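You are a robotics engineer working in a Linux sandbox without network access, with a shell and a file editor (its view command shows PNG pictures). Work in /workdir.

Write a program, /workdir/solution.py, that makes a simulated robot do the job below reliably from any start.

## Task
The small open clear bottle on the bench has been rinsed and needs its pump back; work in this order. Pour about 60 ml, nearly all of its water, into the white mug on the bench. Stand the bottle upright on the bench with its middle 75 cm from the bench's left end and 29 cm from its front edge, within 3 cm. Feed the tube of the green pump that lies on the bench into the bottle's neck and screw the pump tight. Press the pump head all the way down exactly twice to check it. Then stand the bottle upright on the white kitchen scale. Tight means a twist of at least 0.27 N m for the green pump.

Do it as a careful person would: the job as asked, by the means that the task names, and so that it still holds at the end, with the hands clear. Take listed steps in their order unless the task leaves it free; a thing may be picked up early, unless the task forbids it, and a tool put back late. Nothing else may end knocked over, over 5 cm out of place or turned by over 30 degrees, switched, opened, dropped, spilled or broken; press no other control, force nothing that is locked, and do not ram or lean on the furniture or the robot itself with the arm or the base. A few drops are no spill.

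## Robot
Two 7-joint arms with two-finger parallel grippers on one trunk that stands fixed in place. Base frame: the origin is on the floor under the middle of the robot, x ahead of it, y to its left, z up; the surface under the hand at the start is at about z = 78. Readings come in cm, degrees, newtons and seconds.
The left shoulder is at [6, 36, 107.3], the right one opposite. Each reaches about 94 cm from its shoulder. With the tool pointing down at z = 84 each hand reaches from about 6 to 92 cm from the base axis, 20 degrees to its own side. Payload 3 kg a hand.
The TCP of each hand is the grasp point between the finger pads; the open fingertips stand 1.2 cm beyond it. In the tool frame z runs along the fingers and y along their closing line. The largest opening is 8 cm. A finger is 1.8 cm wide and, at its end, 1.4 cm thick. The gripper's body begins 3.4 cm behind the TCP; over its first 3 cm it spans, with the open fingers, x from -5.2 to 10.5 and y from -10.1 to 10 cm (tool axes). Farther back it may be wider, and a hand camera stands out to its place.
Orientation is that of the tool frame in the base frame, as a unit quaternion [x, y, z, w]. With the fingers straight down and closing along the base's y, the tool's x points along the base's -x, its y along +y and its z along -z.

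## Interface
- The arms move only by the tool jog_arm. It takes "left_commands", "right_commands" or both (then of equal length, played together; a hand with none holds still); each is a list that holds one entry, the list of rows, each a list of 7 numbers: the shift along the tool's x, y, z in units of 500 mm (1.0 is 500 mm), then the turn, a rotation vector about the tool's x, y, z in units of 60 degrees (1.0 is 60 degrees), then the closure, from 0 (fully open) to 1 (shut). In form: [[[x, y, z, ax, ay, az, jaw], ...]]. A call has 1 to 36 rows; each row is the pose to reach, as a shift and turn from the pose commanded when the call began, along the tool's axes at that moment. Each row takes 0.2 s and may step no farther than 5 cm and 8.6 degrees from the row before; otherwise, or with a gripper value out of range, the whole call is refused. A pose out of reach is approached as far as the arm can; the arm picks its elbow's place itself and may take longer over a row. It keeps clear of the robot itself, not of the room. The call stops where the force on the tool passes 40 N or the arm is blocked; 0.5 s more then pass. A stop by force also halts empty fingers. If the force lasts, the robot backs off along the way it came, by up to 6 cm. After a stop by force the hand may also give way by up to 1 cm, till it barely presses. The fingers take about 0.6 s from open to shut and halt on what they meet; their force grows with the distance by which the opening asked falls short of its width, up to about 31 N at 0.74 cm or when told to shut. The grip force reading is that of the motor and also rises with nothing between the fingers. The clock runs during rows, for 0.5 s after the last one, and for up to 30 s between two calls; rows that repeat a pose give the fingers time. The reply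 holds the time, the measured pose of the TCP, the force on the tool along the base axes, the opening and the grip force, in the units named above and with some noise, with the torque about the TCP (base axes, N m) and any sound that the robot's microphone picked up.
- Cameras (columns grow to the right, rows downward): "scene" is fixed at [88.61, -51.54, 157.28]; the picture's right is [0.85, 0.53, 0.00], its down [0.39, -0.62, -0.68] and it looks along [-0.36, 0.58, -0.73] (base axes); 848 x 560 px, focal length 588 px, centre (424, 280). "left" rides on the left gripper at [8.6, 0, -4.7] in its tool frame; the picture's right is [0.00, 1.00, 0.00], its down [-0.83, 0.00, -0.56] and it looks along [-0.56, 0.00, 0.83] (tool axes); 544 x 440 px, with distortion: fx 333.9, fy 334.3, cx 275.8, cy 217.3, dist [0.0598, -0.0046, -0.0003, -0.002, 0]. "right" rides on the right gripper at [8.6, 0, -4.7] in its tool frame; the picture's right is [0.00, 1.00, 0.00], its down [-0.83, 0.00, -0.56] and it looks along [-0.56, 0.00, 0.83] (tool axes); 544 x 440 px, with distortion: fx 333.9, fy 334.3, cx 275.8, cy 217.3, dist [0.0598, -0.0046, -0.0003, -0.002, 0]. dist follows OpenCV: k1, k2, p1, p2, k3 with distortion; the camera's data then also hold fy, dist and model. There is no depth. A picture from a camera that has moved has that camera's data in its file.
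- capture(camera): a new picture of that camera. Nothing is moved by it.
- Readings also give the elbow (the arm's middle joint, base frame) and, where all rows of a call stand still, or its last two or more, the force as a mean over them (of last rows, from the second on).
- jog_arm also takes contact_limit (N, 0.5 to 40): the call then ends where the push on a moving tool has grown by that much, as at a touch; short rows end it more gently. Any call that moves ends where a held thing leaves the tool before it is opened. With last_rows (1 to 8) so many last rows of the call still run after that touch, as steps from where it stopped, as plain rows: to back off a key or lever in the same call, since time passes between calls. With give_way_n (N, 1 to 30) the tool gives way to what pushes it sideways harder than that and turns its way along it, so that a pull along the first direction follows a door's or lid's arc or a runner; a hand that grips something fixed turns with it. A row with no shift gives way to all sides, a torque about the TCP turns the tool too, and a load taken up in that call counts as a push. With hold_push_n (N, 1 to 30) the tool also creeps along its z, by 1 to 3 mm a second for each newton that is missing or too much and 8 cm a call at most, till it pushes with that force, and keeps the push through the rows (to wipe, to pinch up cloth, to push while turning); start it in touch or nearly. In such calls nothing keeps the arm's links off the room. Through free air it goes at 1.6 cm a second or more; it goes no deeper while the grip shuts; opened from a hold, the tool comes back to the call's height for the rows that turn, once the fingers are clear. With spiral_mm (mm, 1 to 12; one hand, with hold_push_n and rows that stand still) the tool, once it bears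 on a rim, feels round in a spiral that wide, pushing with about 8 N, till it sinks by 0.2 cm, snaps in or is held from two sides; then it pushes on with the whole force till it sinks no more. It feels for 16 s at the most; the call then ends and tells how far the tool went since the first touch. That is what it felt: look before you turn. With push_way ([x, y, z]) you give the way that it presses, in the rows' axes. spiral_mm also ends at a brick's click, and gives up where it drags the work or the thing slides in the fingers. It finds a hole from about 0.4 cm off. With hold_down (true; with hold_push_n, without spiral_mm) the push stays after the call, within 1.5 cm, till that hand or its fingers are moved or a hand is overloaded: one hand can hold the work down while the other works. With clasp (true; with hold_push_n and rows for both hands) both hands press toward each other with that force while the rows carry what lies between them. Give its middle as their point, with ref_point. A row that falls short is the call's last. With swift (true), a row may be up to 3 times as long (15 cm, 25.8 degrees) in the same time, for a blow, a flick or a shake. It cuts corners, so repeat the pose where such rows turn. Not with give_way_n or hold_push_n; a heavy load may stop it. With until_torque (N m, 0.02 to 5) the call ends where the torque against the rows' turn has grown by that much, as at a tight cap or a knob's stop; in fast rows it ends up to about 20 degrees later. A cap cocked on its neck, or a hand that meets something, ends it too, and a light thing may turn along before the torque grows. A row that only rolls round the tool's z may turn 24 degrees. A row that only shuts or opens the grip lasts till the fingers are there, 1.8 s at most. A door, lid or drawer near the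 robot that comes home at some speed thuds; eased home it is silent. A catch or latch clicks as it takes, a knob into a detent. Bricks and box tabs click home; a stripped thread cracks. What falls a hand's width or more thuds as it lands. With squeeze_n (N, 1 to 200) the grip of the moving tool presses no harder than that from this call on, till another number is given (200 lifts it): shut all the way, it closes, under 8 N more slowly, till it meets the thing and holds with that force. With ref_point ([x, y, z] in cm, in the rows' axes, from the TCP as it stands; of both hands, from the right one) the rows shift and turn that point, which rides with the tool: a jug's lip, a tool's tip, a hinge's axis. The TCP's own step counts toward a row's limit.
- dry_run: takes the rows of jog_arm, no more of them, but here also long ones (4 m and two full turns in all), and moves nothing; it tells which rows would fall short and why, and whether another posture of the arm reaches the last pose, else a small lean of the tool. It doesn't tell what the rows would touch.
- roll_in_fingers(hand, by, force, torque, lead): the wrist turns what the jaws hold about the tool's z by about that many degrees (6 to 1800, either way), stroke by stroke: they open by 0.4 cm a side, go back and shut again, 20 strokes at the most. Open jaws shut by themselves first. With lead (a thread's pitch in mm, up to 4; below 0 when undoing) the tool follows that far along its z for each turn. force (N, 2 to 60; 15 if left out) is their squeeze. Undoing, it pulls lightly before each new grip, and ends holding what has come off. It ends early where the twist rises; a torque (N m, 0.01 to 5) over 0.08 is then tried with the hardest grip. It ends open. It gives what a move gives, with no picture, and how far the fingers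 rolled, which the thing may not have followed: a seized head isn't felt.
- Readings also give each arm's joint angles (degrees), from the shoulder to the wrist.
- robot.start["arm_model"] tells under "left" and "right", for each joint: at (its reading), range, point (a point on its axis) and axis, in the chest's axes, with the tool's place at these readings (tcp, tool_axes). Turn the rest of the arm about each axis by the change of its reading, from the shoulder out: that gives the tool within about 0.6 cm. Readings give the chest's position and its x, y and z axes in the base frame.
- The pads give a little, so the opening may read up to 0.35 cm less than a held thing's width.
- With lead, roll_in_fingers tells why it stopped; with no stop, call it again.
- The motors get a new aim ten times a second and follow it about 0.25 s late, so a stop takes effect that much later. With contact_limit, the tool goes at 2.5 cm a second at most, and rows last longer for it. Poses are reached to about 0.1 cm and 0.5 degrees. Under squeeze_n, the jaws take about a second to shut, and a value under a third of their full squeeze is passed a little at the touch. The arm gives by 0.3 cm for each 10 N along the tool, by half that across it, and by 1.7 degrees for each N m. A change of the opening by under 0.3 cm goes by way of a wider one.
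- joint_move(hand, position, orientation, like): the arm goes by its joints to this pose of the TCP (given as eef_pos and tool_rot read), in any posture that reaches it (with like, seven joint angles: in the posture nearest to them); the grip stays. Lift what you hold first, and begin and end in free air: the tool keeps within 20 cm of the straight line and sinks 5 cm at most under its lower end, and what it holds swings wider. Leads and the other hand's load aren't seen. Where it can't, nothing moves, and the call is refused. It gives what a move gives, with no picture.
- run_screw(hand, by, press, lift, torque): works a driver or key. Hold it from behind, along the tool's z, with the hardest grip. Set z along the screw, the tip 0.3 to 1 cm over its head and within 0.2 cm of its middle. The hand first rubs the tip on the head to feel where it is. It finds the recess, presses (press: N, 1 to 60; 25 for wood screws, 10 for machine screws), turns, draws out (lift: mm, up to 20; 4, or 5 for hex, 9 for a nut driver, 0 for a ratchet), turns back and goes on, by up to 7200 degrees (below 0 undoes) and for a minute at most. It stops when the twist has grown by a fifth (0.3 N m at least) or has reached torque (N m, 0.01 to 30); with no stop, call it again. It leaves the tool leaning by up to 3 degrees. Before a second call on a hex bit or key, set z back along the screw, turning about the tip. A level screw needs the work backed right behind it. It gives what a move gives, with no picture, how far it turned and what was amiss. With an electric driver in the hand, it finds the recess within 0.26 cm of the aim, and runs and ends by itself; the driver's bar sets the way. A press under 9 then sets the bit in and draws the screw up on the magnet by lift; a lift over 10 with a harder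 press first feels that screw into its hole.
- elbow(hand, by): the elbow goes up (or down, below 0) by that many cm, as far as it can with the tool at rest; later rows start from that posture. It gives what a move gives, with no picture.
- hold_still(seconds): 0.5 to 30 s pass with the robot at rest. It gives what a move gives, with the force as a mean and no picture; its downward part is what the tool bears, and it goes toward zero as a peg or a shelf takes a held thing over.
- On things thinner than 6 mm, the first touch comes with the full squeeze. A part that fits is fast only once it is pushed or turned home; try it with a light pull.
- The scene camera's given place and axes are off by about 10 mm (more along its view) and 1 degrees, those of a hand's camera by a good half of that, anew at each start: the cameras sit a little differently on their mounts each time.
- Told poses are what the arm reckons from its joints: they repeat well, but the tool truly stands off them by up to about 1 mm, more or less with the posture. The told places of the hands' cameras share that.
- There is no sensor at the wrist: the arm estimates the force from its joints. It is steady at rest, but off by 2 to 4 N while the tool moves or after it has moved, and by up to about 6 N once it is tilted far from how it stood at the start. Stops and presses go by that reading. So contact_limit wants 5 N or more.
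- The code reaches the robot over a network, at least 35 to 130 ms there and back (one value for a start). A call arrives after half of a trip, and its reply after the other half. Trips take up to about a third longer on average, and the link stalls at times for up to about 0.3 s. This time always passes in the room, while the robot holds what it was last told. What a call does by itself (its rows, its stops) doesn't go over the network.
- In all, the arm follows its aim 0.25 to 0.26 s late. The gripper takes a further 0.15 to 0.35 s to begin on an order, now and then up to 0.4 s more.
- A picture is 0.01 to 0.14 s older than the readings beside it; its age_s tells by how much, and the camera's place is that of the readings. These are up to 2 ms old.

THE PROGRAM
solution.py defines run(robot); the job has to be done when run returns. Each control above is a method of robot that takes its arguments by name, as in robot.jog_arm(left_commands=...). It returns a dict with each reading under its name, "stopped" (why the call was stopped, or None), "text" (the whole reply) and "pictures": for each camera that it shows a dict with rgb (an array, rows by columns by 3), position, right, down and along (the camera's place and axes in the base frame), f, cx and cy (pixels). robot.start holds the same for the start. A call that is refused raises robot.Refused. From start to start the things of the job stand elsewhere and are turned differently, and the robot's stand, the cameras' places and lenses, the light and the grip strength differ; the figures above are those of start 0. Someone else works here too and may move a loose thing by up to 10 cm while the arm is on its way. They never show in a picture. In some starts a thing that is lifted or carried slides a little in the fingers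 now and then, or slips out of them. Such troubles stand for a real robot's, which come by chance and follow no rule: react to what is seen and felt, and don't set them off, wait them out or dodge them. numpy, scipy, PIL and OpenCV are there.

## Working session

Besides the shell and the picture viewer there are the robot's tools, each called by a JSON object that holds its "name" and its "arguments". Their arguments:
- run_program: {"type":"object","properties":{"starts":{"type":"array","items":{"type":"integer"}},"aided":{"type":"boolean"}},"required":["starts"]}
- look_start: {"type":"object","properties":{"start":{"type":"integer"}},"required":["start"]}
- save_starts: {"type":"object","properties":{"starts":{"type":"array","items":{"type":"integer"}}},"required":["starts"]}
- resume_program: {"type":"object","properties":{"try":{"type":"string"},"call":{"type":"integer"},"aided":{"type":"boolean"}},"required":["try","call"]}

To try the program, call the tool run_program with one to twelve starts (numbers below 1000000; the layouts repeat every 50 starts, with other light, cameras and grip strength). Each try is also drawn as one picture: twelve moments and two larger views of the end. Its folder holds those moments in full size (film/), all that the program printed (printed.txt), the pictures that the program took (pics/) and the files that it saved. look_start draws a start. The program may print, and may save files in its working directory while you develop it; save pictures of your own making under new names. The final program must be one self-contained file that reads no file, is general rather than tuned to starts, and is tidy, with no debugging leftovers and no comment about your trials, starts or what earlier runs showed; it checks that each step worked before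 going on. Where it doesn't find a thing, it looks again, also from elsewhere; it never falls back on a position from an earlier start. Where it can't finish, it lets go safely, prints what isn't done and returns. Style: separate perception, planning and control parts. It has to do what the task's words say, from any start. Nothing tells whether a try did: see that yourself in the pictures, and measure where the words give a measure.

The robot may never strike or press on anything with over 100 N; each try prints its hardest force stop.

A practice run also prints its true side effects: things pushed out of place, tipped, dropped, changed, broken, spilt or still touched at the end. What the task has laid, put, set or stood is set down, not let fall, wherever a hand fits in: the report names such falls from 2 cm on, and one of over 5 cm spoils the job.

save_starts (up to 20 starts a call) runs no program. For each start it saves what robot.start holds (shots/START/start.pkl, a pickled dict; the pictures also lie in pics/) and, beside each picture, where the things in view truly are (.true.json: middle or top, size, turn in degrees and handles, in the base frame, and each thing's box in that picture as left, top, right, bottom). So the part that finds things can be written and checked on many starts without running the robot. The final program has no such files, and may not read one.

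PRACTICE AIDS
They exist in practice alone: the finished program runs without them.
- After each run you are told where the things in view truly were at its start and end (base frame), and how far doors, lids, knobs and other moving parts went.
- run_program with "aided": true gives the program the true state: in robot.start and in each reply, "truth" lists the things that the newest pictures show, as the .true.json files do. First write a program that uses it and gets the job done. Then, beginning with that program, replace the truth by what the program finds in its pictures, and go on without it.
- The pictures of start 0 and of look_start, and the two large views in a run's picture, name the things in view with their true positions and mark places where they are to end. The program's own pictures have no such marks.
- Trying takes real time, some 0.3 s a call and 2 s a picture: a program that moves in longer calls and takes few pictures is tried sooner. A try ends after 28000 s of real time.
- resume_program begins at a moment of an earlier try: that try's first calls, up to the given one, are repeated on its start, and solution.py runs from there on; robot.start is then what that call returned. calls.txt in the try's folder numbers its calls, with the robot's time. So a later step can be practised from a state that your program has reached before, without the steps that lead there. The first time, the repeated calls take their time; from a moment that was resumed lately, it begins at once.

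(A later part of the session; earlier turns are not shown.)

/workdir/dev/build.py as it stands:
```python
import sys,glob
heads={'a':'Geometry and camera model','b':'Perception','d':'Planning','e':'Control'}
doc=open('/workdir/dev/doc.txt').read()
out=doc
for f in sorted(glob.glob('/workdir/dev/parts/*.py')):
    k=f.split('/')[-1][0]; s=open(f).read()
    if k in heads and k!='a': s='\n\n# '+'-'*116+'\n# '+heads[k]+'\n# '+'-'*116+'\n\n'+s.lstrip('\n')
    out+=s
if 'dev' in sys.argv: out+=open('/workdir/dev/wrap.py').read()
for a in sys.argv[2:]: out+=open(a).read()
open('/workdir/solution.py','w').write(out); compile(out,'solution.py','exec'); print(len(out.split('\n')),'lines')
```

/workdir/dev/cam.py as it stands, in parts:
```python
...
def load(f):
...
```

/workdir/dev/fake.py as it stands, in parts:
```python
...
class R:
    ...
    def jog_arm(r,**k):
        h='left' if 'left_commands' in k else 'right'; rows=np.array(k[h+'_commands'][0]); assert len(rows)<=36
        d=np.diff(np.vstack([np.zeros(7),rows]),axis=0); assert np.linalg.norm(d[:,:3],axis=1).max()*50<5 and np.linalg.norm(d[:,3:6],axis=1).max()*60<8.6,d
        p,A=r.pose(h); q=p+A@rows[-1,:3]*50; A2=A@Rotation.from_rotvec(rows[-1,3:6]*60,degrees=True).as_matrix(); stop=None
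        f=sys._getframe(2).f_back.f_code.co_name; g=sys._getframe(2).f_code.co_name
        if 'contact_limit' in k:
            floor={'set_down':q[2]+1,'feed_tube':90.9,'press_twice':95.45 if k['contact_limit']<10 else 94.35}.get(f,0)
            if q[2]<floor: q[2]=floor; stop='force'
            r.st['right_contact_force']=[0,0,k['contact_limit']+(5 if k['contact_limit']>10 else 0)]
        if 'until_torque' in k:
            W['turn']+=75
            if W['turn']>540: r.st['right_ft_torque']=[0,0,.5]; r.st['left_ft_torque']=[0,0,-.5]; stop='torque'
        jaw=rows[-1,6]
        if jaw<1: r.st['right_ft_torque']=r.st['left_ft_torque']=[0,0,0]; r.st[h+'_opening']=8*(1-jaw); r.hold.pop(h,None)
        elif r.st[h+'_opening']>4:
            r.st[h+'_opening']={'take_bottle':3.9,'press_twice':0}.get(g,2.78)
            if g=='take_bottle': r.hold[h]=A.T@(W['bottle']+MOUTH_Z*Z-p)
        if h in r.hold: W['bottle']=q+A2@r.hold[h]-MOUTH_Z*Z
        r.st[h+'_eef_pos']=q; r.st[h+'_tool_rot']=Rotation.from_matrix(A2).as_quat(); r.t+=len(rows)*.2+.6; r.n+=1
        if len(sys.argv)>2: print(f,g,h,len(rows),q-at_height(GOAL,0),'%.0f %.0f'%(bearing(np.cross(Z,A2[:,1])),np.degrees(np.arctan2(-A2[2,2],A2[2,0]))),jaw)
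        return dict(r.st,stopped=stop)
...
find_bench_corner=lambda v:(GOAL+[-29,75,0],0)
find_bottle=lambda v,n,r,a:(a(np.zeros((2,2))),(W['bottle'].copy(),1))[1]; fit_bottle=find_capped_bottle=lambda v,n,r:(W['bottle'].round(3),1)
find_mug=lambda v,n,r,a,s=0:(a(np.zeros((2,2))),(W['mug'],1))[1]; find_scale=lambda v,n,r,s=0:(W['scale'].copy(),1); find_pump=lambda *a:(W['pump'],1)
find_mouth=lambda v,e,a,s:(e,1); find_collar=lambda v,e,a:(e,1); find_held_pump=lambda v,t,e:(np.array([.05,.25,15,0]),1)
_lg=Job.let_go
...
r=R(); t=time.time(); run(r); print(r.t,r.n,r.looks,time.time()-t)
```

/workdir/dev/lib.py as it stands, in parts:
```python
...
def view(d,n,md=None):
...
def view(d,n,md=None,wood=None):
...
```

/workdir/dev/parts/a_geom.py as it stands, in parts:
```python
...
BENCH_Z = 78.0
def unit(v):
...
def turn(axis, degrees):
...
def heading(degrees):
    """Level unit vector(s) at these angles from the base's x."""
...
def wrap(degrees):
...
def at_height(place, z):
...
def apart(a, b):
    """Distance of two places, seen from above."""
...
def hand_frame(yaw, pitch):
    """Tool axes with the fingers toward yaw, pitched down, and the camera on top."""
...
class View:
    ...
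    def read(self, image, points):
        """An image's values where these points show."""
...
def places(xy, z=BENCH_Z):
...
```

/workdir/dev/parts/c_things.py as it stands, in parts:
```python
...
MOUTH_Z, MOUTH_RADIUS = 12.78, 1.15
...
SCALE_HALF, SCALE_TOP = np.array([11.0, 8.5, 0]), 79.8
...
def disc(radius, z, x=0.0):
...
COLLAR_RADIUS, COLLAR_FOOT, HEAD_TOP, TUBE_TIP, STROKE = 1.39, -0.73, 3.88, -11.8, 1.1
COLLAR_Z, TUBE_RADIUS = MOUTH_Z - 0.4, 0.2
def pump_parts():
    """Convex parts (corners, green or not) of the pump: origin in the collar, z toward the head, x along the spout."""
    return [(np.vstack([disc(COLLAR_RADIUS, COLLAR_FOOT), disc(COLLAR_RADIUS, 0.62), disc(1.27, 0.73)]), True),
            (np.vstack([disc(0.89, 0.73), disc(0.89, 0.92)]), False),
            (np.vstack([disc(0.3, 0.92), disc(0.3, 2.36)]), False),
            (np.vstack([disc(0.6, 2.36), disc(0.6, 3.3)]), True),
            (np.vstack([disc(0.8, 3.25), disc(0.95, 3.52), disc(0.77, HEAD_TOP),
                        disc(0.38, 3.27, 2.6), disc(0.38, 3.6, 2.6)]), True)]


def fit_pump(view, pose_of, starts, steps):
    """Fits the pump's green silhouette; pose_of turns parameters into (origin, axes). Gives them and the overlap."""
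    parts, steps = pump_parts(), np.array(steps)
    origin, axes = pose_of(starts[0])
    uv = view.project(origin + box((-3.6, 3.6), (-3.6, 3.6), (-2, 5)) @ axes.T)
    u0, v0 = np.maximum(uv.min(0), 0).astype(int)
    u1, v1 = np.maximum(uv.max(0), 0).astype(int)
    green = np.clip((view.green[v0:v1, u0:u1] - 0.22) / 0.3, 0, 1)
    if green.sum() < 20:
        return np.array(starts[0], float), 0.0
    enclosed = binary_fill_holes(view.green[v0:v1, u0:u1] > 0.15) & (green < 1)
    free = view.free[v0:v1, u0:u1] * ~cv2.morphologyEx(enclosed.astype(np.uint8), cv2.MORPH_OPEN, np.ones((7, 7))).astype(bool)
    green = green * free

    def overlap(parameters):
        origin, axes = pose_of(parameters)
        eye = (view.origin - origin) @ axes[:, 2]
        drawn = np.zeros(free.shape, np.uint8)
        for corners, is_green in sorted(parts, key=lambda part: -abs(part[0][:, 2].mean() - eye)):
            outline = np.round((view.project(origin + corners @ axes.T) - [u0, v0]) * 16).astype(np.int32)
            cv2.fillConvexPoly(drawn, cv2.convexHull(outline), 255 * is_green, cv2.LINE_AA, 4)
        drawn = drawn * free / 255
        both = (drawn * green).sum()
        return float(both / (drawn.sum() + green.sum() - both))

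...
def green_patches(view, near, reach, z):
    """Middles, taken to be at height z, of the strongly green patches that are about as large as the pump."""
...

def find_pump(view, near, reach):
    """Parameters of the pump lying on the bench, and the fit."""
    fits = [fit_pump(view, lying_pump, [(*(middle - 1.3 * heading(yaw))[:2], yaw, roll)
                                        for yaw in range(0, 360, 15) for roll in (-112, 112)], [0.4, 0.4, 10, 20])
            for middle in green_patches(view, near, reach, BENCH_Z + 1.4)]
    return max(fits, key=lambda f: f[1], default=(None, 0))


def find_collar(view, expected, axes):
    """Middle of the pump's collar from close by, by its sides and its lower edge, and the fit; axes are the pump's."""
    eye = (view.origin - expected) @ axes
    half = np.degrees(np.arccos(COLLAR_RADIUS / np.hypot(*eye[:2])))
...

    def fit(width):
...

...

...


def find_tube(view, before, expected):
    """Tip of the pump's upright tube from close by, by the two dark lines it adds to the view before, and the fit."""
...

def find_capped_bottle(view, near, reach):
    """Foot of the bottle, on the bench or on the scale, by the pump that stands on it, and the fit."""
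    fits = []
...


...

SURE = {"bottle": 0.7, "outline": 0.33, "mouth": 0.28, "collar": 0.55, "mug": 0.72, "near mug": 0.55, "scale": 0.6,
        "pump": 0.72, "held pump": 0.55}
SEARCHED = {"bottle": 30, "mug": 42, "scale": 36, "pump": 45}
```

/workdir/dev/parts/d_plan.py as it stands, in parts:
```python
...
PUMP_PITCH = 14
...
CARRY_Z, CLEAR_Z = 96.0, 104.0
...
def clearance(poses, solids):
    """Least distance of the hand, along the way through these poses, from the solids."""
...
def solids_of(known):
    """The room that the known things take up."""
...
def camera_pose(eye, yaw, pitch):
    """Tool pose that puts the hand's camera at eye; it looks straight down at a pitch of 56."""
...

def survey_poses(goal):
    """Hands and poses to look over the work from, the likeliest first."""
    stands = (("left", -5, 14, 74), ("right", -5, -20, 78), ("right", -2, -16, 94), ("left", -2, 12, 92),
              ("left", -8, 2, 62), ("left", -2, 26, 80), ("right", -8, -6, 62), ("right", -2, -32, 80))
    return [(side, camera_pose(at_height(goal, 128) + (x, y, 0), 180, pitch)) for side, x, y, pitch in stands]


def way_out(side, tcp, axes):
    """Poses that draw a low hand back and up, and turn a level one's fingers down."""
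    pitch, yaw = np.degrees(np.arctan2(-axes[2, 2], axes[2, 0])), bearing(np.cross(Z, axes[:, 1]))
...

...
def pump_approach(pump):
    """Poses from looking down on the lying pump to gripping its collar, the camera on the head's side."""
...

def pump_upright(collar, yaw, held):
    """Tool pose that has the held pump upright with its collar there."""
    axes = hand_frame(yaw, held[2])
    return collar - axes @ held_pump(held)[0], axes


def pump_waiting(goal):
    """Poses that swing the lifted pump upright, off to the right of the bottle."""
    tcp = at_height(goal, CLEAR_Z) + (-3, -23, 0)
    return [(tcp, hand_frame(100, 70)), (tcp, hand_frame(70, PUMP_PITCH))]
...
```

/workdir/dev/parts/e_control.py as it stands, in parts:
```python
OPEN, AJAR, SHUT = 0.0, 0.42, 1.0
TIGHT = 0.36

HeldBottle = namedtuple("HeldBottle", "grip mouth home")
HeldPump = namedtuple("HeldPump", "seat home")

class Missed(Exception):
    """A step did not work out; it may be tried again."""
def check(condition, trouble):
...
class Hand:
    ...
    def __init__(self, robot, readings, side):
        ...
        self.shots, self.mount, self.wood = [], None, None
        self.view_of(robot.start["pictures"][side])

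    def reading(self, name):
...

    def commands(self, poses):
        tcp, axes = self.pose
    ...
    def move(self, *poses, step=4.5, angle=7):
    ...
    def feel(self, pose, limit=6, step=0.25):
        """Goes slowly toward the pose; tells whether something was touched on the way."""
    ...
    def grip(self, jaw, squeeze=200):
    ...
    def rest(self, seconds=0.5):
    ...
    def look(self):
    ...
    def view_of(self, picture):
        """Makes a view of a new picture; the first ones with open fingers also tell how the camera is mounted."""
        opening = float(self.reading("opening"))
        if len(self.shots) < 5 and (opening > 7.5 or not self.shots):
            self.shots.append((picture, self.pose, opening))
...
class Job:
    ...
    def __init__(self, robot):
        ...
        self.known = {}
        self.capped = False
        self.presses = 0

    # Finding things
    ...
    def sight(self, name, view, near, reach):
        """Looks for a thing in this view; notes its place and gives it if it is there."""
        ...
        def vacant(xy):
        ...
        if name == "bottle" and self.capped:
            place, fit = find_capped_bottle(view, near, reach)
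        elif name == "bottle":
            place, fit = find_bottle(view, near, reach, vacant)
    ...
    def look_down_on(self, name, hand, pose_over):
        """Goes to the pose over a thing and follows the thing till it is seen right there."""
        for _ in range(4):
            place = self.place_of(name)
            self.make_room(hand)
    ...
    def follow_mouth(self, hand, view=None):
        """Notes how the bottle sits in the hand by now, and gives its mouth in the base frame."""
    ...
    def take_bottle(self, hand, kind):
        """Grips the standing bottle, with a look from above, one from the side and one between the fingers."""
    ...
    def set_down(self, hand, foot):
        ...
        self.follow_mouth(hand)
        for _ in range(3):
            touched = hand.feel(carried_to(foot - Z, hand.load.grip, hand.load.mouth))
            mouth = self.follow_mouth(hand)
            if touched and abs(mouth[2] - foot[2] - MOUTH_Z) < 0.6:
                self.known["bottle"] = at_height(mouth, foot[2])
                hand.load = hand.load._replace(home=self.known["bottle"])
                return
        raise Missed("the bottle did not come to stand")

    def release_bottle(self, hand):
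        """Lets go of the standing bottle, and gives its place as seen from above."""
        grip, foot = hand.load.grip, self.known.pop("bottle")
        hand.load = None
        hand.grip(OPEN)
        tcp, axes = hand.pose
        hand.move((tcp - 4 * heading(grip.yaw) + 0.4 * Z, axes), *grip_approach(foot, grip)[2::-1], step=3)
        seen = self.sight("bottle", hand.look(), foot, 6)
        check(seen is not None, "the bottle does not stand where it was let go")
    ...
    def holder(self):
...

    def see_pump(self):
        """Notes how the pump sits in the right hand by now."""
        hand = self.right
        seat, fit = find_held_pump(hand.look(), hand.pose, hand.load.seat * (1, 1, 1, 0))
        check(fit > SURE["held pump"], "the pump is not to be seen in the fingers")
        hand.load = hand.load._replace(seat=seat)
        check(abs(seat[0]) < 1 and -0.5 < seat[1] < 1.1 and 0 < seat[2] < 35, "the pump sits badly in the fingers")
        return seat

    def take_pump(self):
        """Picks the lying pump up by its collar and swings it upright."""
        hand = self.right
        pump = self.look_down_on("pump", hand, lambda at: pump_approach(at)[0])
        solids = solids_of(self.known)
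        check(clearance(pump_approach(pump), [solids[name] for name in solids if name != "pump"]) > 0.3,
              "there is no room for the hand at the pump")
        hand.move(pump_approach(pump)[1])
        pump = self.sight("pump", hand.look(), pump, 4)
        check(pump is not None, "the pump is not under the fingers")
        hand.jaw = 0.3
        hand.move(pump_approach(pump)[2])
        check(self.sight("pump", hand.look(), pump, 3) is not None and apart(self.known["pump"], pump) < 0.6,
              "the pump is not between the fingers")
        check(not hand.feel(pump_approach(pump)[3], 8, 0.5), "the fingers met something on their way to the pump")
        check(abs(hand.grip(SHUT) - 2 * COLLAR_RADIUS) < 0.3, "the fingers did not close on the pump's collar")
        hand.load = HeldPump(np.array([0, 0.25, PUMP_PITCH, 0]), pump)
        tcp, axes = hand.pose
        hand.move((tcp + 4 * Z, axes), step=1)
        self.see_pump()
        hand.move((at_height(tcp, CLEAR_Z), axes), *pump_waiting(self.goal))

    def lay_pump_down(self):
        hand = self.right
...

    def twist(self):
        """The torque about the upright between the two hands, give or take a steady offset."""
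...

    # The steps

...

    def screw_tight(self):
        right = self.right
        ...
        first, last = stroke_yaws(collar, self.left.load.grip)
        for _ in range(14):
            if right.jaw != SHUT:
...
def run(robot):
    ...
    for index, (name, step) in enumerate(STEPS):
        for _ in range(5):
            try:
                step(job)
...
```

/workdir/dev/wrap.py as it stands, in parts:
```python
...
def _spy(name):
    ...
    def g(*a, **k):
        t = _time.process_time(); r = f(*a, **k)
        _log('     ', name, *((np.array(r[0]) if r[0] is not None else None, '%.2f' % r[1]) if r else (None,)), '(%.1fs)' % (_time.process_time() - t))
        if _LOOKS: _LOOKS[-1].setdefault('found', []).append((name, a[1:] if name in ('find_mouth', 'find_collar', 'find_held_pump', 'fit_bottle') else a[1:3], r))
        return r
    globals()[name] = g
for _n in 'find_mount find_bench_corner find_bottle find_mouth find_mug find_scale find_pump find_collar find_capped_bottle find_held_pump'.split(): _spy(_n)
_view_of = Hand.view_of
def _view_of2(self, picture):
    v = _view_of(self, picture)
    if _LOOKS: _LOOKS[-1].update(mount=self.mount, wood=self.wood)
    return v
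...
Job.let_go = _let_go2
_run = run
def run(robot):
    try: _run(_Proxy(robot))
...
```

```bash
cd /workdir && python - <<'E'
def sub(p,a,b,n=1):
    s=open(p).read(); assert s.count(a)>=1,(p,a); open(p,'w').write(s.replace(a,b) if n==0 else s.replace(a,b,n))
def between(p,a,b,new):
    s=open(p).read(); i=s.index(a); j=s.index(b,i); open(p,'w').write(s[:i]+new+s[j:])
C='dev/parts/c_things.py'; D='dev/parts/d_plan.py'; Ec='dev/parts/e_control.py'
sub(C,'''disc(0.8, 3.25), disc(0.95, 3.52), disc(0.77, HEAD_TOP),
                        disc(0.38, 3.27, 2.6), disc(0.38, 3.6, 2.6)''','''disc(0.8, 3.25), disc(1.02, 3.52), disc(0.77, HEAD_TOP),
                        disc(0.38, 3.27, 2.5), disc(0.38, 3.6, 2.5)''')
between(C,"    enclosed = binary_fill_holes","    def overlap(parameters):",'''    enclosed = binary_fill_holes(view.green[v0:v1, u0:u1] > 0.15) & (green < 1)
    highlights = cv2.morphologyEx(enclosed.astype(np.uint8), cv2.MORPH_OPEN, np.ones((7, 7)))
    free = view.free[v0:v1, u0:u1] * (1 - highlights)
    green = green * free

''')
between(C,"def find_pump(","def find_collar",'''def fit_lying_pump(view, starts):
    return fit_pump(view, lying_pump, starts, [0.4, 0.4, 10, 20])


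def find_pump(view, near, reach):
    """Parameters of the pump lying on the bench, and the fit."""
    fits = [fit_lying_pump(view, [(*(middle - 1.3 * heading(yaw))[:2], yaw, roll)
                                  for yaw in range(0, 360, 15) for roll in (-112, 112)])
            for middle in green_patches(view, near, reach, BENCH_Z + 1.4)]
    return max(fits, key=lambda f: f[1], default=(None, 0))


''')
between(C,"def find_capped_bottle(","SURE =",'''def find_capped_bottle(view, near, reach, ground):
    """Foot of the bottle that stands at the height ground, by the pump that is on it, and the fit."""
    fits = []
    for middle in green_patches(view, near, reach, ground + COLLAR_Z + 1.6):
        place, fit = fit_pump(view, lambda p: (at_height(p, ground + COLLAR_Z), turn(Z, p[2])),
                              [(*(middle - 0.4 * heading(yaw))[:2], yaw) for yaw in range(0, 360, 30)], [0.4, 0.4, 20])
        fits.append((at_height(place, ground), fit))
    return max(fits, key=lambda f: f[1], default=(None, 0))


def find_held_pump(view, tool):
    """Collar and tube's tip, in the tool's axes, of the pump between the fingers, and the fit."""
    def in_tool(parameters):
        x, z, pitch, roll = parameters
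        return np.array([x, 0, z]), hand_frame(0, pitch).T @ turn(Z, roll)

    def pose_of(parameters):
        origin, axes = in_tool(parameters)
        return tool[0] + tool[1] @ origin, tool[1] @ axes

    starts = list(itertools.product((0, -0.6), (0.25, 0.75), (14,), range(0, 360, 30)))
    parameters, fit = fit_pump(view, pose_of, starts, [0.2, 0.15, 3, 10])
    collar, axes = in_tool(parameters)
    return (collar, collar + TUBE_TIP * axes[:, 2]), fit


''')
sub(C,'"collar": 0.55','"collar": 0.45'); sub(C,'"held pump": 0.55}','"held pump": 0.65, "tube": 0.3}')
between(D,"def survey_poses","def way_out",'''def survey_poses(goal):
    """Hands and poses to look over the work from, the likeliest first."""
    stands = (("left", -5, 14, 74), ("right", -5, -20, 78), ("right", -2, -16, 94), ("left", -2, 12, 92),
              ("left", -8, 2, 62), ("left", -2, 26, 80), ("right", -8, -6, 62), ("right", -2, -32, 80))
    middle = np.array([min(goal[0], 61), goal[1], 128])
    return [(side, camera_pose(middle + (x, y, 0), 180, pitch)) for side, x, y, pitch in stands]


''')
between(D,"def pump_upright","def pump_waiting",'''def pump_upright(collar, yaw, held):
    """Tool pose that has the held pump upright with its collar there."""
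    axes = hand_frame(yaw, PUMP_PITCH)
    lean = np.cross(axes @ unit(held.collar - held.tip), Z)
    axes = Rotation.from_rotvec(lean / np.sinc(np.arcsin(np.linalg.norm(lean)) / np.pi)).as_matrix() @ axes
    return collar - axes @ held.collar, axes


''')
sub(D,'''    lean = np.cross(axes @ unit(held.collar - held.tip), Z)
    axes = Rotation.from_rotvec(lean / np.sinc(np.arcsin(np.linalg.norm(lean)) / np.pi)).as_matrix() @ axes
''','''    axes = Rotation.align_vectors([Z], [axes @ unit(held.collar - held.tip)])[0].as_matrix() @ axes
''')
sub(Ec,'"HeldPump", "seat home"','"HeldPump", "collar tip home"')
sub(Ec,'''        self.view_of(robot.start["pictures"][side])
''','''        self.eye = self.in_tool(robot.start["pictures"][side]["position"])
        self.view_of(robot.start["pictures"][side])
''')
sub(Ec,'''    def commands(self, poses):''','''    def in_tool(self, point):
        tcp, axes = self.pose
        return axes.T @ (point - tcp)

    def in_base(self, point):
        tcp, axes = self.pose
        return tcp + axes @ point

    def commands(self, poses):''')
sub(Ec,'''        opening = float(self.reading("opening"))
''','''        picture, opening = dict(picture, position=self.in_base(self.eye)), float(self.reading("opening"))
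''')
sub(Ec,'''            place, fit = find_capped_bottle(view, near, reach)
''','''            on_scale = not vacant(np.array([near]))[0]
            place, fit = find_capped_bottle(view, near, reach, SCALE_TOP if on_scale else BENCH_Z)
''')
between(Ec,"    def see_pump(self):","    def lay_pump_down",'''    def see_pump(self):
        """Notes how the pump sits in the right hand by now."""
        hand = self.right
        (collar, tip), fit = find_held_pump(hand.look(), hand.pose)
        check(fit > SURE["held pump"], "the pump is not to be seen in the fingers")
        hand.load = hand.load._replace(collar=collar, tip=tip)
        check(abs(collar[0]) < 1 and -0.5 < collar[2] < 1.1 and -1 < tip[2] - collar[2] < 7,
              "the pump sits badly in the fingers")

    def take_pump(self):
        """Picks the lying pump up by its collar and swings it upright."""
        hand = self.right
        pump = self.look_down_on("pump", hand, lambda at: pump_approach(at)[0])
        solids = solids_of(self.known)
        check(clearance(pump_approach(pump), [solids[name] for name in solids if name != "pump"]) > 0.3,
              "there is no room for the hand at the pump")
        hand.move(pump_approach(pump)[1])
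        pump = self.sight("pump", hand.look(), pump, 4)
        check(pump is not None, "the pump is not under the fingers")
        hand.jaw = 0.3
        hand.move(pump_approach(pump)[2])
        seen, fit = fit_lying_pump(hand.look(), [pump])
        check(fit > SURE["pump"] and apart(seen, pump) < 0.6, "the pump is not between the fingers")
        check(not hand.feel(pump_approach(pump)[3], 8, 0.5), "the fingers met something on their way to the pump")
        check(abs(hand.grip(SHUT) - 2 * COLLAR_RADIUS) < 0.3, "the fingers did not close on the pump's collar")
        hand.load = HeldPump(None, None, pump)
        tcp, axes = hand.pose
        hand.move((tcp + 4 * Z, axes), step=1)
        self.see_pump()
        hand.move((at_height(tcp, CLEAR_Z), axes), *pump_waiting(self.goal))

''')
between(Ec,"    def twist(self):","    # The steps",'''    def aim_tube(self, mouth, yaw, before):
        """Brings the tube's tip just over the mouth, as the left camera sees both, with the pump upright."""
        left, right = self.hands
        for _ in range(4):
            right.feel(pump_upright(mouth + (0.6 - TUBE_TIP) * Z, yaw, right.load), step=0.5)
            tip, fit = find_tube(left.look(), before, right.in_base(right.load.tip))
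            check(fit > SURE["tube"], "the tube is not to be seen over the bottle")
            right.load = right.load._replace(tip=right.in_tool(tip))
            if apart(tip, mouth) < 0.3:
                return
        raise Missed("the tube does not come over the mouth")

    def seat_collar(self, mouth, yaw):
        """Centres the collar over the mouth, as the left camera sees both, and lowers it; tells if it went on."""
        left, right = self.hands

        def seen():
            collar, fit = find_collar(left.look(), right.in_base(right.load.collar), np.eye(3))
            check(fit > SURE["collar"], "the pump's collar is not to be seen over the bottle")
            return collar

        for _ in range(3):
            self.mismatch = (right.in_base(right.load.collar) - seen()) * (1, 1, 0)
            right.move(pump_upright(mouth + self.mismatch + 1.2 * Z, yaw, right.load))
            touched = right.feel(pump_upright(mouth + self.mismatch - 0.8 * Z, yaw, right.load), step=0.15)
            if touched and (seen() - mouth)[2] < 0.4:
                return True
            right.move(pump_upright(mouth + self.mismatch + 1.3 * Z, yaw, right.load))
        return False

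    def twist(self):
        """The torque about the upright between the two hands, give or take a steady offset."""
        self.right.rest(0.8)
        return (self.right.reading("ft_torque")[2] - self.left.reading("ft_torque")[2]) / 2

    def hold_bottle(self):
        if self.holder() is not self.left:
            self.take_bottle(self.left, hold_grips)

    def see_collar(self):
        """The collar on the held bottle, as the right hand reckons places."""
        return self.follow_mouth(self.left) - (MOUTH_Z - COLLAR_Z) * Z + self.mismatch

''')
between(Ec,"        for _ in range(4):\n            mouth = self.follow_mouth(left)","    def screw_tight",'''        for _ in range(3):
            before = left.look()
            mouth = self.follow_mouth(left, before)
            self.see_pump()
            right.move(pump_upright(mouth + (2 - TUBE_TIP) * Z, yaw, right.load), step=3)
            self.see_pump()
            self.aim_tube(mouth, yaw, before)
            if not any(right.feel(pump_upright(mouth + height * Z, yaw, right.load), step=step)
                       for height, step in ((4.2, 0.5), (1.3, 0.25))) and self.seat_collar(mouth, yaw):
                self.capped, right.load = True, None
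                del self.known["pump"]
                return
            tcp, axes = right.pose
            right.move((at_height(tcp, CLEAR_Z + 1), axes), step=2)
        raise Missed("the tube does not go into the neck")

''')
sub(Ec,"        self.capped = False\n","        self.capped = False\n        self.mismatch = np.zeros(3)\n")
sub(Ec,"for _ in range(14):","for _ in range(18):")
sub(Ec,"        for _ in range(5):\n            try:","        for _ in range(TRIES):\n            try:")
sub(Ec,"TIGHT = 0.36\n","TIGHT = 0.36\nTRIES = 5\n")
W='dev/wrap.py'
sub(W,"find_capped_bottle find_held_pump'","find_capped_bottle find_held_pump find_tube'")
sub(W,"a[1:] if name in ('find_mouth', 'find_collar', 'find_held_pump', 'fit_bottle') else a[1:3]","a[2:] if name == 'find_tube' else a[1:] if name in ('find_mouth', 'find_collar', 'find_held_pump', 'fit_bottle', 'find_capped_bottle') else a[1:3]")
sub(W,"(np.array(r[0]) if r[0] is not None else None,","(np.ravel(r[0]) if r[0] is not None else None,")
sub(W,"    if _LOOKS: _LOOKS[-1].update(mount=self.mount, wood=self.wood)","    if _LOOKS: _LOOKS[-1].update(mount=self.mount, wood=self.wood); _LOOKS[-1]['pic']['position'] = self.in_base(self.eye)")
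sub(W,"_run = run\n","TRIES = 3\n_run = run\n")
F='dev/fake.py'
sub(F,"fit_bottle=find_capped_bottle=lambda v,n,r:","fit_bottle=find_capped_bottle=lambda v,n,r,g=0:")
sub(F,"find_held_pump=lambda v,t,e:(np.array([.05,.25,15,0]),1)","find_held_pump=lambda v,t:((np.array([.05,0,.25]),np.array([-11.4,0,3.2])),1); find_tube=lambda v,b,e:(e+.01,1); fit_lying_pump=lambda v,s:(s[0],1)")
sub(F,"'feed_tube':90.9","'seat_collar':90.9")
E
python dev/fake.py 0 && python dev/build.py dev
```

```text
Done.
240.2000000000003 91 44 0.6625018119812012
1469 lines
```

{"name": "run_program", "arguments": {"starts": [50,51,55,56,60,73], "aided": true}}

```text
start 50: the program ran to its end; ended at 715 s after 584 calls; force stops 0; side effects: none; picture: runs/011_start50/film.png
truly, at the start (base frame, cm): clear bottle middle [55.2, 7.1, 84.4], turned -89.0 degrees; mug middle [87.0, -10.4, 82.7], turned -81.0 degrees; bench top [83.0, -10.0, 78.0], turned -90.0 degrees; green pump head middle [51.0, -19.5, 79.2], slid to -0.0 (shut 0.0, open 1.1); kitchen scale pan top [74.8, 18.0, 79.8], turned -90.0 degrees; green pump middle [59.5, -20.0, 79.4], turned -90.0 degrees; kitchen scale tare button middle [64.4, 12.5, 79.9], slid to -0.0 (shut 0.0, open 0.2); kitchen scale middle [73.0, 18.0, 78.9], turned -90.0 degrees; small funnel middle [83.0, -29.0, 81.6], turned -90.0 degrees
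truly, at the end (base frame, cm): clear bottle middle [60.9, -2.9, 84.4], turned -149.0 degrees; mug middle [87.0, -10.4, 82.7], turned -81.0 degrees; bench top [83.0, -10.0, 78.0], turned -90.0 degrees; green pump head middle [60.4, -3.0, 93.6], slid to -0.0 (shut 0.0, open 1.1); kitchen scale pan top [74.8, 18.0, 79.8], turned -90.0 degrees
truly, parts that move: green pump head slides from 0 (shut) to 11 (open) mm: -0 at the start, -0 to -0 on the way, -0 at the end; kitchen scale tare button slides from 0 (shut) to 2 (open) mm: -0 at the start, -0 to -0 on the way, -0 at the end
Could not screw the pump tight: the pump does not get tight
Could not screw the pump tight: the pump does not get tight
Could not screw the pump tight: the pump does not get tight
Not done: screw the pump tight; press the pump twice; stand the bottle on the scale
t 714.6 calls 584 looks 92

start 51: the program ran to its end; ended at 846 s after 624 calls; force stops 0; side effects: none; picture: runs/011_start51/film.png
truly, at the start (base frame, cm): clear bottle middle [54.7, 16.9, 84.4], turned -17.0 degrees; mug middle [79.6, 3.0, 82.7], turned -3.0 degrees; bench top [83.0, 0.0, 78.0], turned -90.0 degrees; green pump head middle [51.0, -9.5, 79.2], slid to -0.0 (shut 0.0, open 1.1); kitchen scale pan top [74.8, 28.0, 79.8], turned -90.0 degrees; green pump middle [59.5, -10.0, 79.4], turned -90.0 degrees; small funnel middle [83.0, -19.0, 81.6], turned -90.0 degrees; kitchen scale tare button middle [64.4, 22.5, 79.9], slid to -0.0 (shut 0.0, open 0.2); lid middle [102.0, -24.0, 99.0], turned -85.0 degrees
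truly, at the end (base frame, cm): clear bottle middle [58.5, 5.5, 84.4], turned -72.0 degrees; mug middle [79.6, 3.0, 82.7], turned -3.0 degrees; bench top [83.0, 0.0, 78.0], turned -90.0 degrees; green pump head middle [58.0, 5.5, 93.6], slid to -0.0 (shut 0.0, open 1.1); kitchen scale pan top [74.8, 28.0, 79.8], turned -90.0 degrees
truly, parts that move: green pump head slides from 0 (shut) to 11 (open) mm: -0 at the start, -0 to -0 on the way, -0 at the end; kitchen scale tare button slides from 0 (shut) to 2 (open) mm: -0 at the start, -0 to -0 on the way, -0 at the end
Could not screw the pump tight: the pump does not get tight
Could not screw the pump tight: the pump does not get tight
Could not screw the pump tight: the pump does not get tight
Not done: screw the pump tight; press the pump twice; stand the bottle on the scale
t 846.2 calls 624 looks 103

start 55: the program ran to its end; ended at 372 s after 260 calls; force stops 0; side effects: none; picture: runs/011_start55/film.png
truly, at the start (base frame, cm): clear bottle middle [60.8, 11.3, 84.4], turned 2.0 degrees; mug middle [82.7, 3.3, 82.7], turned -134.0 degrees; bench top [93.0, -5.0, 78.0], turned -90.0 degrees; green pump head middle [61.0, -14.5, 79.2], slid to -0.0 (shut 0.0, open 1.1); kitchen scale pan top [84.8, 23.0, 79.8], turned -90.0 degrees; green pump middle [69.5, -15.0, 79.4], turned -90.0 degrees
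truly, at the end (base frame, cm): clear bottle middle [70.8, -0.9, 84.4], turned -5.0 degrees; mug middle [82.7, 3.3, 82.7], turned -134.0 degrees; green pump head middle [70.5, -1.3, 93.6], slid to -0.0 (shut 0.0, open 1.1); kitchen scale pan top [84.8, 23.0, 79.8], turned -90.0 degrees; green pump middle [70.8, -0.9, 85.1], turned -56.0 degrees; kitchen scale tare button middle [74.4, 17.5, 79.9], slid to -0.0 (shut 0.0, open 0.2); kitchen scale middle [83.0, 23.0, 78.9], turned -90.0 degrees
truly, parts that move: green pump head slides from 0 (shut) to 11 (open) mm: -0 at the start, -0 to -0 on the way, -0 at the end; kitchen scale tare button slides from 0 (shut) to 2 (open) mm: -0 at the start, -0 to -0 on the way, -0 at the end
Could not screw the pump tight: the pump does not get tight
While letting go: the right arm fell short
While letting go: the right arm fell short
Could not screw the pump tight: the right arm fell short
While letting go: the right arm fell short
While letting go: the right arm fell short
Could not screw the pump tight: the right arm fell short
While letting go: the right arm fell short
While letting go: the right arm fell short
Not done: screw the pump tight; press the pump twice; stand the bottle on the scale
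t 372.2 calls 260 looks 47

start 56: the program ran to its end; ended at 189 s after 125 calls; force stops 0; side effects: none; picture: runs/011_start56/film.png
truly, at the start (base frame, cm): clear bottle middle [52.4, 12.4, 84.4], turned -113.0 degrees; mug middle [79.9, -3.2, 82.7], turned 83.0 degrees; bench top [83.0, -5.0, 78.0], turned -90.0 degrees; green pump head middle [51.0, -14.5, 79.2], slid to -0.0 (shut 0.0, open 1.1); kitchen scale pan top [74.8, 23.0, 79.8], turned -90.0 degrees; green pump middle [59.5, -15.0, 79.4], turned -90.0 degrees; kitchen scale tare button middle [64.4, 17.5, 79.9], slid to -0.0 (shut 0.0, open 0.2)
truly, at the end (base frame, cm): clear bottle middle [55.6, 8.2, 84.4], turned -133.0 degrees; mug middle [79.9, -3.2, 82.7], turned 83.0 degrees; bench top [83.0, -5.0, 78.0], turned -90.0 degrees; green pump head middle [51.0, -14.5, 79.2], slid to -0.0 (shut 0.0, open 1.1); kitchen scale pan top [74.8, 23.0, 79.8], turned -90.0 degrees
truly, parts that move: green pump head slides from 0 (shut) to 11 (open) mm: -0 at the start, -0 to -0 on the way, -0 at the end; kitchen scale tare button slides from 0 (shut) to 2 (open) mm: -0 at the start, -0 to -0 on the way, -0 at the end
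Could not stand the bottle on its place: the bottle stands off its place
Could not stand the bottle on its place: the bottle did not come to stand
Could not stand the bottle on its place: the bottle did not come to stand
Not done: stand the bottle on its place; feed the pump's tube into the neck; screw the pump tight; press the pump twice; stand the bottle on the scale
t 188.6 calls 125 looks 32

start 60: the program ran to its end; ended at 41 s after 20 calls; force stops 0; side effects: none; picture: runs/011_start60/film.png
truly, at the start (base frame, cm): clear bottle middle [66.9, 16.9, 84.4], turned -65.0 degrees; mug middle [82.5, -21.5, 82.7], turned -114.0 degrees; bench top [93.0, 0.0, 78.0], turned -90.0 degrees; green pump head middle [61.0, -9.5, 79.2], slid to -0.0 (shut 0.0, open 1.1); kitchen scale pan top [84.8, 28.0, 79.8], turned -90.0 degrees; green pump middle [69.5, -10.0, 79.4], turned -90.0 degrees; kitchen scale tare button middle [74.4, 22.5, 79.9], slid to -0.0 (shut 0.0, open 0.2); kitchen scale middle [83.0, 28.0, 78.9], turned -90.0 degrees
truly, at the end (base frame, cm): clear bottle middle [66.9, 16.9, 84.4], turned -65.0 degrees; mug middle [82.5, -21.5, 82.7], turned -114.0 degrees; bench top [93.0, 0.0, 78.0], turned -90.0 degrees; green pump head middle [61.0, -9.5, 79.2], slid to -0.0 (shut 0.0, open 1.1); kitchen scale pan top [84.8, 28.0, 79.8], turned -90.0 degrees
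truly, parts that move: green pump head slides from 0 (shut) to 11 (open) mm: -0 at the start, -0 to -0 on the way, -0 at the end; kitchen scale tare button slides from 0 (shut) to 2 (open) mm: -0 at the start, -0 to -0 on the way, -0 at the end
Could not pour the water into the mug: the right arm fell short
Could not pour the water into the mug: the right arm fell short
While letting go: the right arm fell short
While letting go: the right arm fell short
Could not pour the water into the mug: the right arm fell short
Not done: pour the water into the mug; stand the bottle on its place; feed the pump's tube into the neck; screw the pump tight; press the pump twice; stand the bottle on the scale
t 40.6 calls 20 looks 3

start 73: the program ran to its end; ended at 316 s after 214 calls; force stops 0; side effects: none; picture: runs/011_start73/film.png
truly, at the start (base frame, cm): clear bottle middle [63.4, 16.9, 84.4], turned -157.0 degrees; mug middle [92.9, 11.6, 82.7], turned 162.0 degrees; bench top [93.0, 0.0, 78.0], turned -90.0 degrees; green pump head middle [61.0, -9.5, 79.2], slid to -0.0 (shut 0.0, open 1.1); kitchen scale pan top [84.8, 28.0, 79.8], turned -90.0 degrees; green pump middle [69.5, -10.0, 79.4], turned -90.0 degrees; kitchen scale tare button middle [74.4, 22.5, 79.9], slid to -0.0 (shut 0.0, open 0.2); small funnel middle [93.0, -19.0, 81.6], turned -90.0 degrees
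truly, at the end (base frame, cm): clear bottle middle [70.8, 7.0, 84.4], turned -164.0 degrees; mug middle [92.9, 11.6, 82.7], turned 162.0 degrees; bench top [93.0, 0.0, 78.0], turned -90.0 degrees; green pump head middle [61.8, -8.9, 79.4], slid to -0.0 (shut 0.0, open 1.1); kitchen scale pan top [84.8, 28.0, 79.8], turned -90.0 degrees
truly, parts that move: green pump head slides from 0 (shut) to 11 (open) mm: -0 at the start, -0 to -0 on the way, -0 at the end; kitchen scale tare button slides from 0 (shut) to 2 (open) mm: -0 at the start, -0 to -0 on the way, -0 at the end
Could not feed the pump's tube into the neck: the tube is not to be seen over the bottle
Could not feed the pump's tube into the neck: the tube is not to be seen over the bottle
Could not feed the pump's tube into the neck: the tube is not to be seen over the bottle
Not done: feed the pump's tube into the neck; screw the pump tight; press the pump twice; stand the bottle on the scale
t 315.8 calls 214 looks 52
```

```bash
cd /workdir && cat > dev/lg.sh <<'E'
#!/bin/bash
# lg.sh run_start from to : compact log of calls from..to
awk -v a=$2 -v b=$3 '{ if ($1 ~ /^[0-9]+$/) n=$1; if (n>=a && n<=b) print }' /workdir/runs/$1/log.txt | grep -v find_mount | sed -E 's/ ([MS])\[[^]]*\] y[-0-9.]+ t[0-9]+//g; s/ [a-z_]+\/([a-z_]+\/)*([a-z_]+) / \2 /; s/ q \[[^]]*\]/'"${4:+&}"'/; s/stopped in row/row/; s/ \([0-9.]+s\)//; s/  +/ /g; s/squeeze_n/sq/; s/contact_limit/cl/' | cut -c1-${W:-190}
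E
chmod +x dev/lg.sh; dev/lg.sh 011_start50 84 150
```

```text
84 LOOK feed_tube left B[60.6 -5. 84.4] y-100.0 t0 P[ 57.8 -27.9 98.7] y72.0 t1 H[ 58.4 -27.9 107.2] now-0.0
 find_mouth [60.55 -5.1 90.79] 0.39
86 LOOK see_pump right B[60.6 -5. 84.4] y-100.0 t0 P[ 57.8 -27.9 98.7] y72.0 t1 H[ 58.4 -27.9 107.2] now-0.0
 find_held_pump [ 0.03 0. 0.14 -11.37 0. 3.17] 0.97
87 t120.2 feed_tube R 8 [ 60.67 -5.21 104.56] y126 p15 F [-3.6, 1.2, -1.8] op 2.77 32.9 
89 LOOK see_pump right B[60.6 -5. 84.4] y-100.0 t0 P[60.6 -5.1 99.2] y127.0 t1 H[ 60.7 -4.5 107.7] now-0.0
 find_held_pump [ 0.02 0. 0.17 -11.37 0. 3.22] 0.96
90 t122.5 aim_tube R 3 {'cl': 6} [ 60.63 -5.22 103.22] y125 p15 F [-3.0, 2.1, -0.5] op 2.77 33.5 
92 LOOK aim_tube left B[60.6 -5. 84.4] y-100.0 t0 P[60.6 -5.1 97.9] y127.0 t1 H[ 60.7 -4.5 106.4] now-0.0
 find_tube [60.5 -5.09 91.43] 0.45
93 t127.7 feed_tube R 17 {'cl': 6} [60.66 -5.25 94.99] y125 p15 F [-2.0, 2.3, -2.3] op 2.77 33.1 
94 t130.6 feed_tube R 12 {'cl': 6} [60.71 -5.28 92.03] y126 p15 F [-1.6, 2.7, -0.2] op 2.77 33.4 
96 LOOK seat_collar left B[60.6 -5. 84.4] y-100.0 t0 P[60.7 -5.2 86.8] y127.0 t1 H[60.8 -4.6 95.3] now-0.0
 find_collar [60.49 -5.11 91.9 ] 0.63
97 t132.6 seat_collar R 1 [60.7 -5.28 92.06] y126 p15 F [-2.1, 3.1, -1.1] op 2.77 33.1 
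98 t134.3 seat_collar R 14 {'cl': 6} [60.8 -5.28 91.67] y125 p15 F [-3.2, 0.2, 0.5] op 2.77 33.8 STOP row 6 (right hand): the force on the tool changed by as much as was asked; the 
100 LOOK seat_collar left B[60.6 -5. 84.4] y-100.0 t0 P[60.8 -5.2 86.4] y127.0 t1 H[60.9 -4.6 94.9] now-0.0
 find_collar [60.61 -5.01 91.56] 0.64
101 t136.3 seat_collar R 1 [60.73 -5.28 92.1 ] y125 p15 F [-3.4, 1.4, -3.2] op 2.77 33.2 
103 LOOK seat_collar left B[60.6 -5. 84.4] y-100.0 t0 P[60.7 -5.1 86.8] y127.0 t1 H[60.8 -4.6 95.2] now-0.0
 find_collar [60.54 -5.09 91.89] 0.65
104 t138.4 seat_collar R 1 [60.72 -5.27 92.06] y126 p15 F [-2.9, 0.7, -3.4] op 2.77 33.1 
105 t141.1 seat_collar R 14 {'cl': 6} [60.72 -5.23 90.92] y125 p15 F [-2.6, 0.4, -1.7] op 2.77 33.6 STOP row 11 (right hand): the force on the tool changed by as much as was asked; the
107 LOOK seat_collar left B[60.6 -5.1 84.4] y-100.0 t0 P[60.6 -5.1 85.6] y127.0 t0 H[60.9 -4.6 94.1] now-0.0
 find_collar [60.52 -5. 90.86] 0.65
109 LOOK see_mouth left B[60.6 -5. 84.4] y-100.0 t0 P[60.6 -5.1 85.6] y127.0 t0 H[60.9 -4.6 94.1] now-0.0
 find_collar [60.52 -4.99 90.86] 0.65
110 t147.2 screw_tight R 15 {'until_torque': 0.3, 'sq': 30} [60.48 -5.23 90.88] y50 p15 F [0.2, 6.1, 3.7] op 2.74 33.4 
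111 rest twist TL [-0.76, -0.26, -0.04] TR [-0.22, 0.1, -0.4] FL [-3.1, 1.8, -2.1] FR [0.8, 4.9, 4.1]
112 t149.7 screw_tight R 1 {'sq': 200} [60.46 -5.25 90.85] y51 p15 F [-0.4, 5.2, 2.6] op 4.65 0.0 
113 rest twist TL [-0.67, -0.2, 0.0] TR [-0.18, 0.08, -0.36] FL [-1.0, 2.4, -1.6] FR [-0.1, 5.4, 2.9]
114 t153.8 screw_tight R 11 [60.72 -5.25 90.73] y125 p14 F [-2.9, 2.8, -1.1] op 4.65 0.0 
116 LOOK see_mouth left B[60.6 -5. 84.4] y-100.0 t0 P[60.6 -5. 85.6] y54.0 t0 H[61.1 -5.2 94.1] now-0.0
 find_collar [60.56 -4.97 90.8 ] 0.83
117 t156.7 screw_tight R 1 {'sq': 30} [60.74 -5.21 90.77] y125 p14 F [-4.3, 2.5, -2.2] op 2.77 33.1 
118 t160.2 screw_tight R 15 {'until_torque': 0.3, 'sq': 30} [60.52 -5.2 90.74] y51 p14 F [-0.8, 5.2, 0.1] op 2.77 33.3 
119 rest twist TL [-0.49, -0.09, -0.07] TR [-0.04, 0.05, -0.41] FL [-1.9, 1.6, -0.4] FR [0.2, 4.0, 0.1]
120 t162.7 screw_tight R 1 {'sq': 200} [60.5 -5.15 90.73] y50 p14 F [-1.7, 5.2, 0.8] op 4.65 0.0 
121 rest twist TL [-0.49, -0.12, -0.06] TR [-0.07, 0.03, -0.45] FL [-0.5, 0.6, -0.4] FR [-1.5, 5.1, 0.7]
122 t166.8 screw_tight R 11 [60.74 -5.24 90.69] y125 p14 F [-0.9, 1.8, -2.5] op 4.65 0.1 
124 LOOK see_mouth left B[60.6 -5. 84.4] y-99.0 t1 P[60.6 -5. 85.5] y-21.0 t1 H[60.6 -5.6 94. ] now-0.0
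 find_collar [60.53 -4.99 90.74] 0.81
125 t169.7 screw_tight R 1 {'sq': 30} [60.76 -5.23 90.73] y125 p14 F [-3.5, 0.2, -4.3] op 2.77 32.9 
126 t173.3 screw_tight R 15 {'until_torque': 0.3, 'sq': 30} [60.5 -5.24 90.69] y50 p14 F [0.0, 4.9, -0.2] op 2.77 33.3 
127 rest twist TL [-0.47, -0.3, 0.01] TR [0.02, -0.04, -0.51] FL [-3.4, 2.5, -0.5] FR [0.2, 4.6, 0.2]
128 t175.8 screw_tight R 1 {'sq': 200} [60.48 -5.21 90.68] y50 p14 F [-1.3, 5.3, 0.0] op 4.69 0.1 
129 rest twist TL [-0.51, -0.28, -0.1] TR [0.05, -0.07, -0.5] FL [-0.2, 2.2, -0.7] FR [-1.3, 5.4, 0.2]
130 t179.9 screw_tight R 11 [60.81 -5.24 90.66] y126 p14 F [-2.3, 2.5, -3.0] op 4.69 0.2 
132 LOOK see_mouth left B[60.6 -5. 84.4] y-99.0 t1 P[60.6 -5. 85.4] y-96.0 t1 H[60.2 -5.3 93.9] now-0.0
 find_collar [60.59 -4.99 90.67] 0.84
133 t182.5 screw_tight R 1 {'sq': 30} [60.77 -5.25 90.67] y126 p14 F [-2.5, 1.9, -3.6] op 2.77 33.6 
134 t186.1 screw_tight R 15 {'until_torque': 0.3, 'sq': 30} [60.52 -5.26 90.61] y51 p14 F [-0.7, 5.3, 1.7] op 2.77 32.9 
135 rest twist TL [-0.38, -0.09, 0.02] TR [-0.34, 0.32, -0.44] FL [-0.9, 3.1, -0.6] FR [-0.3, 4.2, 1.7]
136 t188.7 screw_tight R 1 {'sq': 200} [60.51 -5.22 90.61] y51 p14 F [-0.3, 4.8, 2.1] op 4.69 0.0 
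137 rest twist TL [-0.36, -0.01, -0.07] TR [-0.43, 0.2, -0.43] FL [-0.3, 2.1, -0.3] FR [-0.3, 4.9, 2.0]
138 t192.8 screw_tight R 11 [60.88 -5.17 90.61] y126 p14 F [-3.2, 1.8, -0.8] op 4.69 0.0 
140 LOOK see_mouth left B[60.6 -5. 84.4] y-99.0 t1 P[60.6 -5. 85.4] y-171.0 t1 H[60.4 -4.6 93.9] now-0.0
 find_collar [60.57 -4.97 90.6 ] 0.85
141 t195.8 screw_tight R 1 {'sq': 30} [60.8 -5.22 90.61] y125 p14 F [-4.1, 0.8, -0.2] op 2.77 33.1 
142 t199.3 screw_tight R 15 {'until_torque': 0.3, 'sq': 30} [60.49 -5.28 90.54] y50 p14 F [-2.2, 3.8, 0.7] op 2.77 32.8 
143 rest twist TL [-0.57, -0.27, 0.02] TR [0.05, 0.1, -0.35] FL [0.2, 3.9, -0.4] FR [-2.0, 2.6, 0.1]
144 t201.8 screw_tight R 1 {'sq': 200} [60.55 -5.19 90.55] y50 p14 F [-1.5, 3.9, 1.0] op 4.69 0.0 
145 rest twist TL [-0.47, -0.03, 0.0] TR [-0.14, -0.04, -0.41] FL [-0.3, 3.0, 0.3] FR [-1.7, 3.8, 1.2]
146 t205.9 screw_tight R 11 [60.81 -5.24 90.53] y126 p14 F [-3.1, 2.7, -1.3] op 4.69 0.0 
148 LOOK see_mouth left B[60.6 -5. 84.4] y-99.0 t1 P[60.6 -5. 85.3] y114.0 t1 H[61. -4.7 93.8] now-0.0
 find_collar [60.57 -4.99 90.54] 0.84
149 t208.8 screw_tight R 1 {'sq': 30} [60.77 -5.25 90.49] y126 p14 F [-3.4, 1.3, -0.3] op 2.81 33.5 
150 t212.4 screw_tight R 15 {'until_torque': 0.3, 'sq': 30} [60.59 -5.25 90.41] y51 p14 F [-2.3, 3.0, 1.7] op 2.77 32.5 
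```

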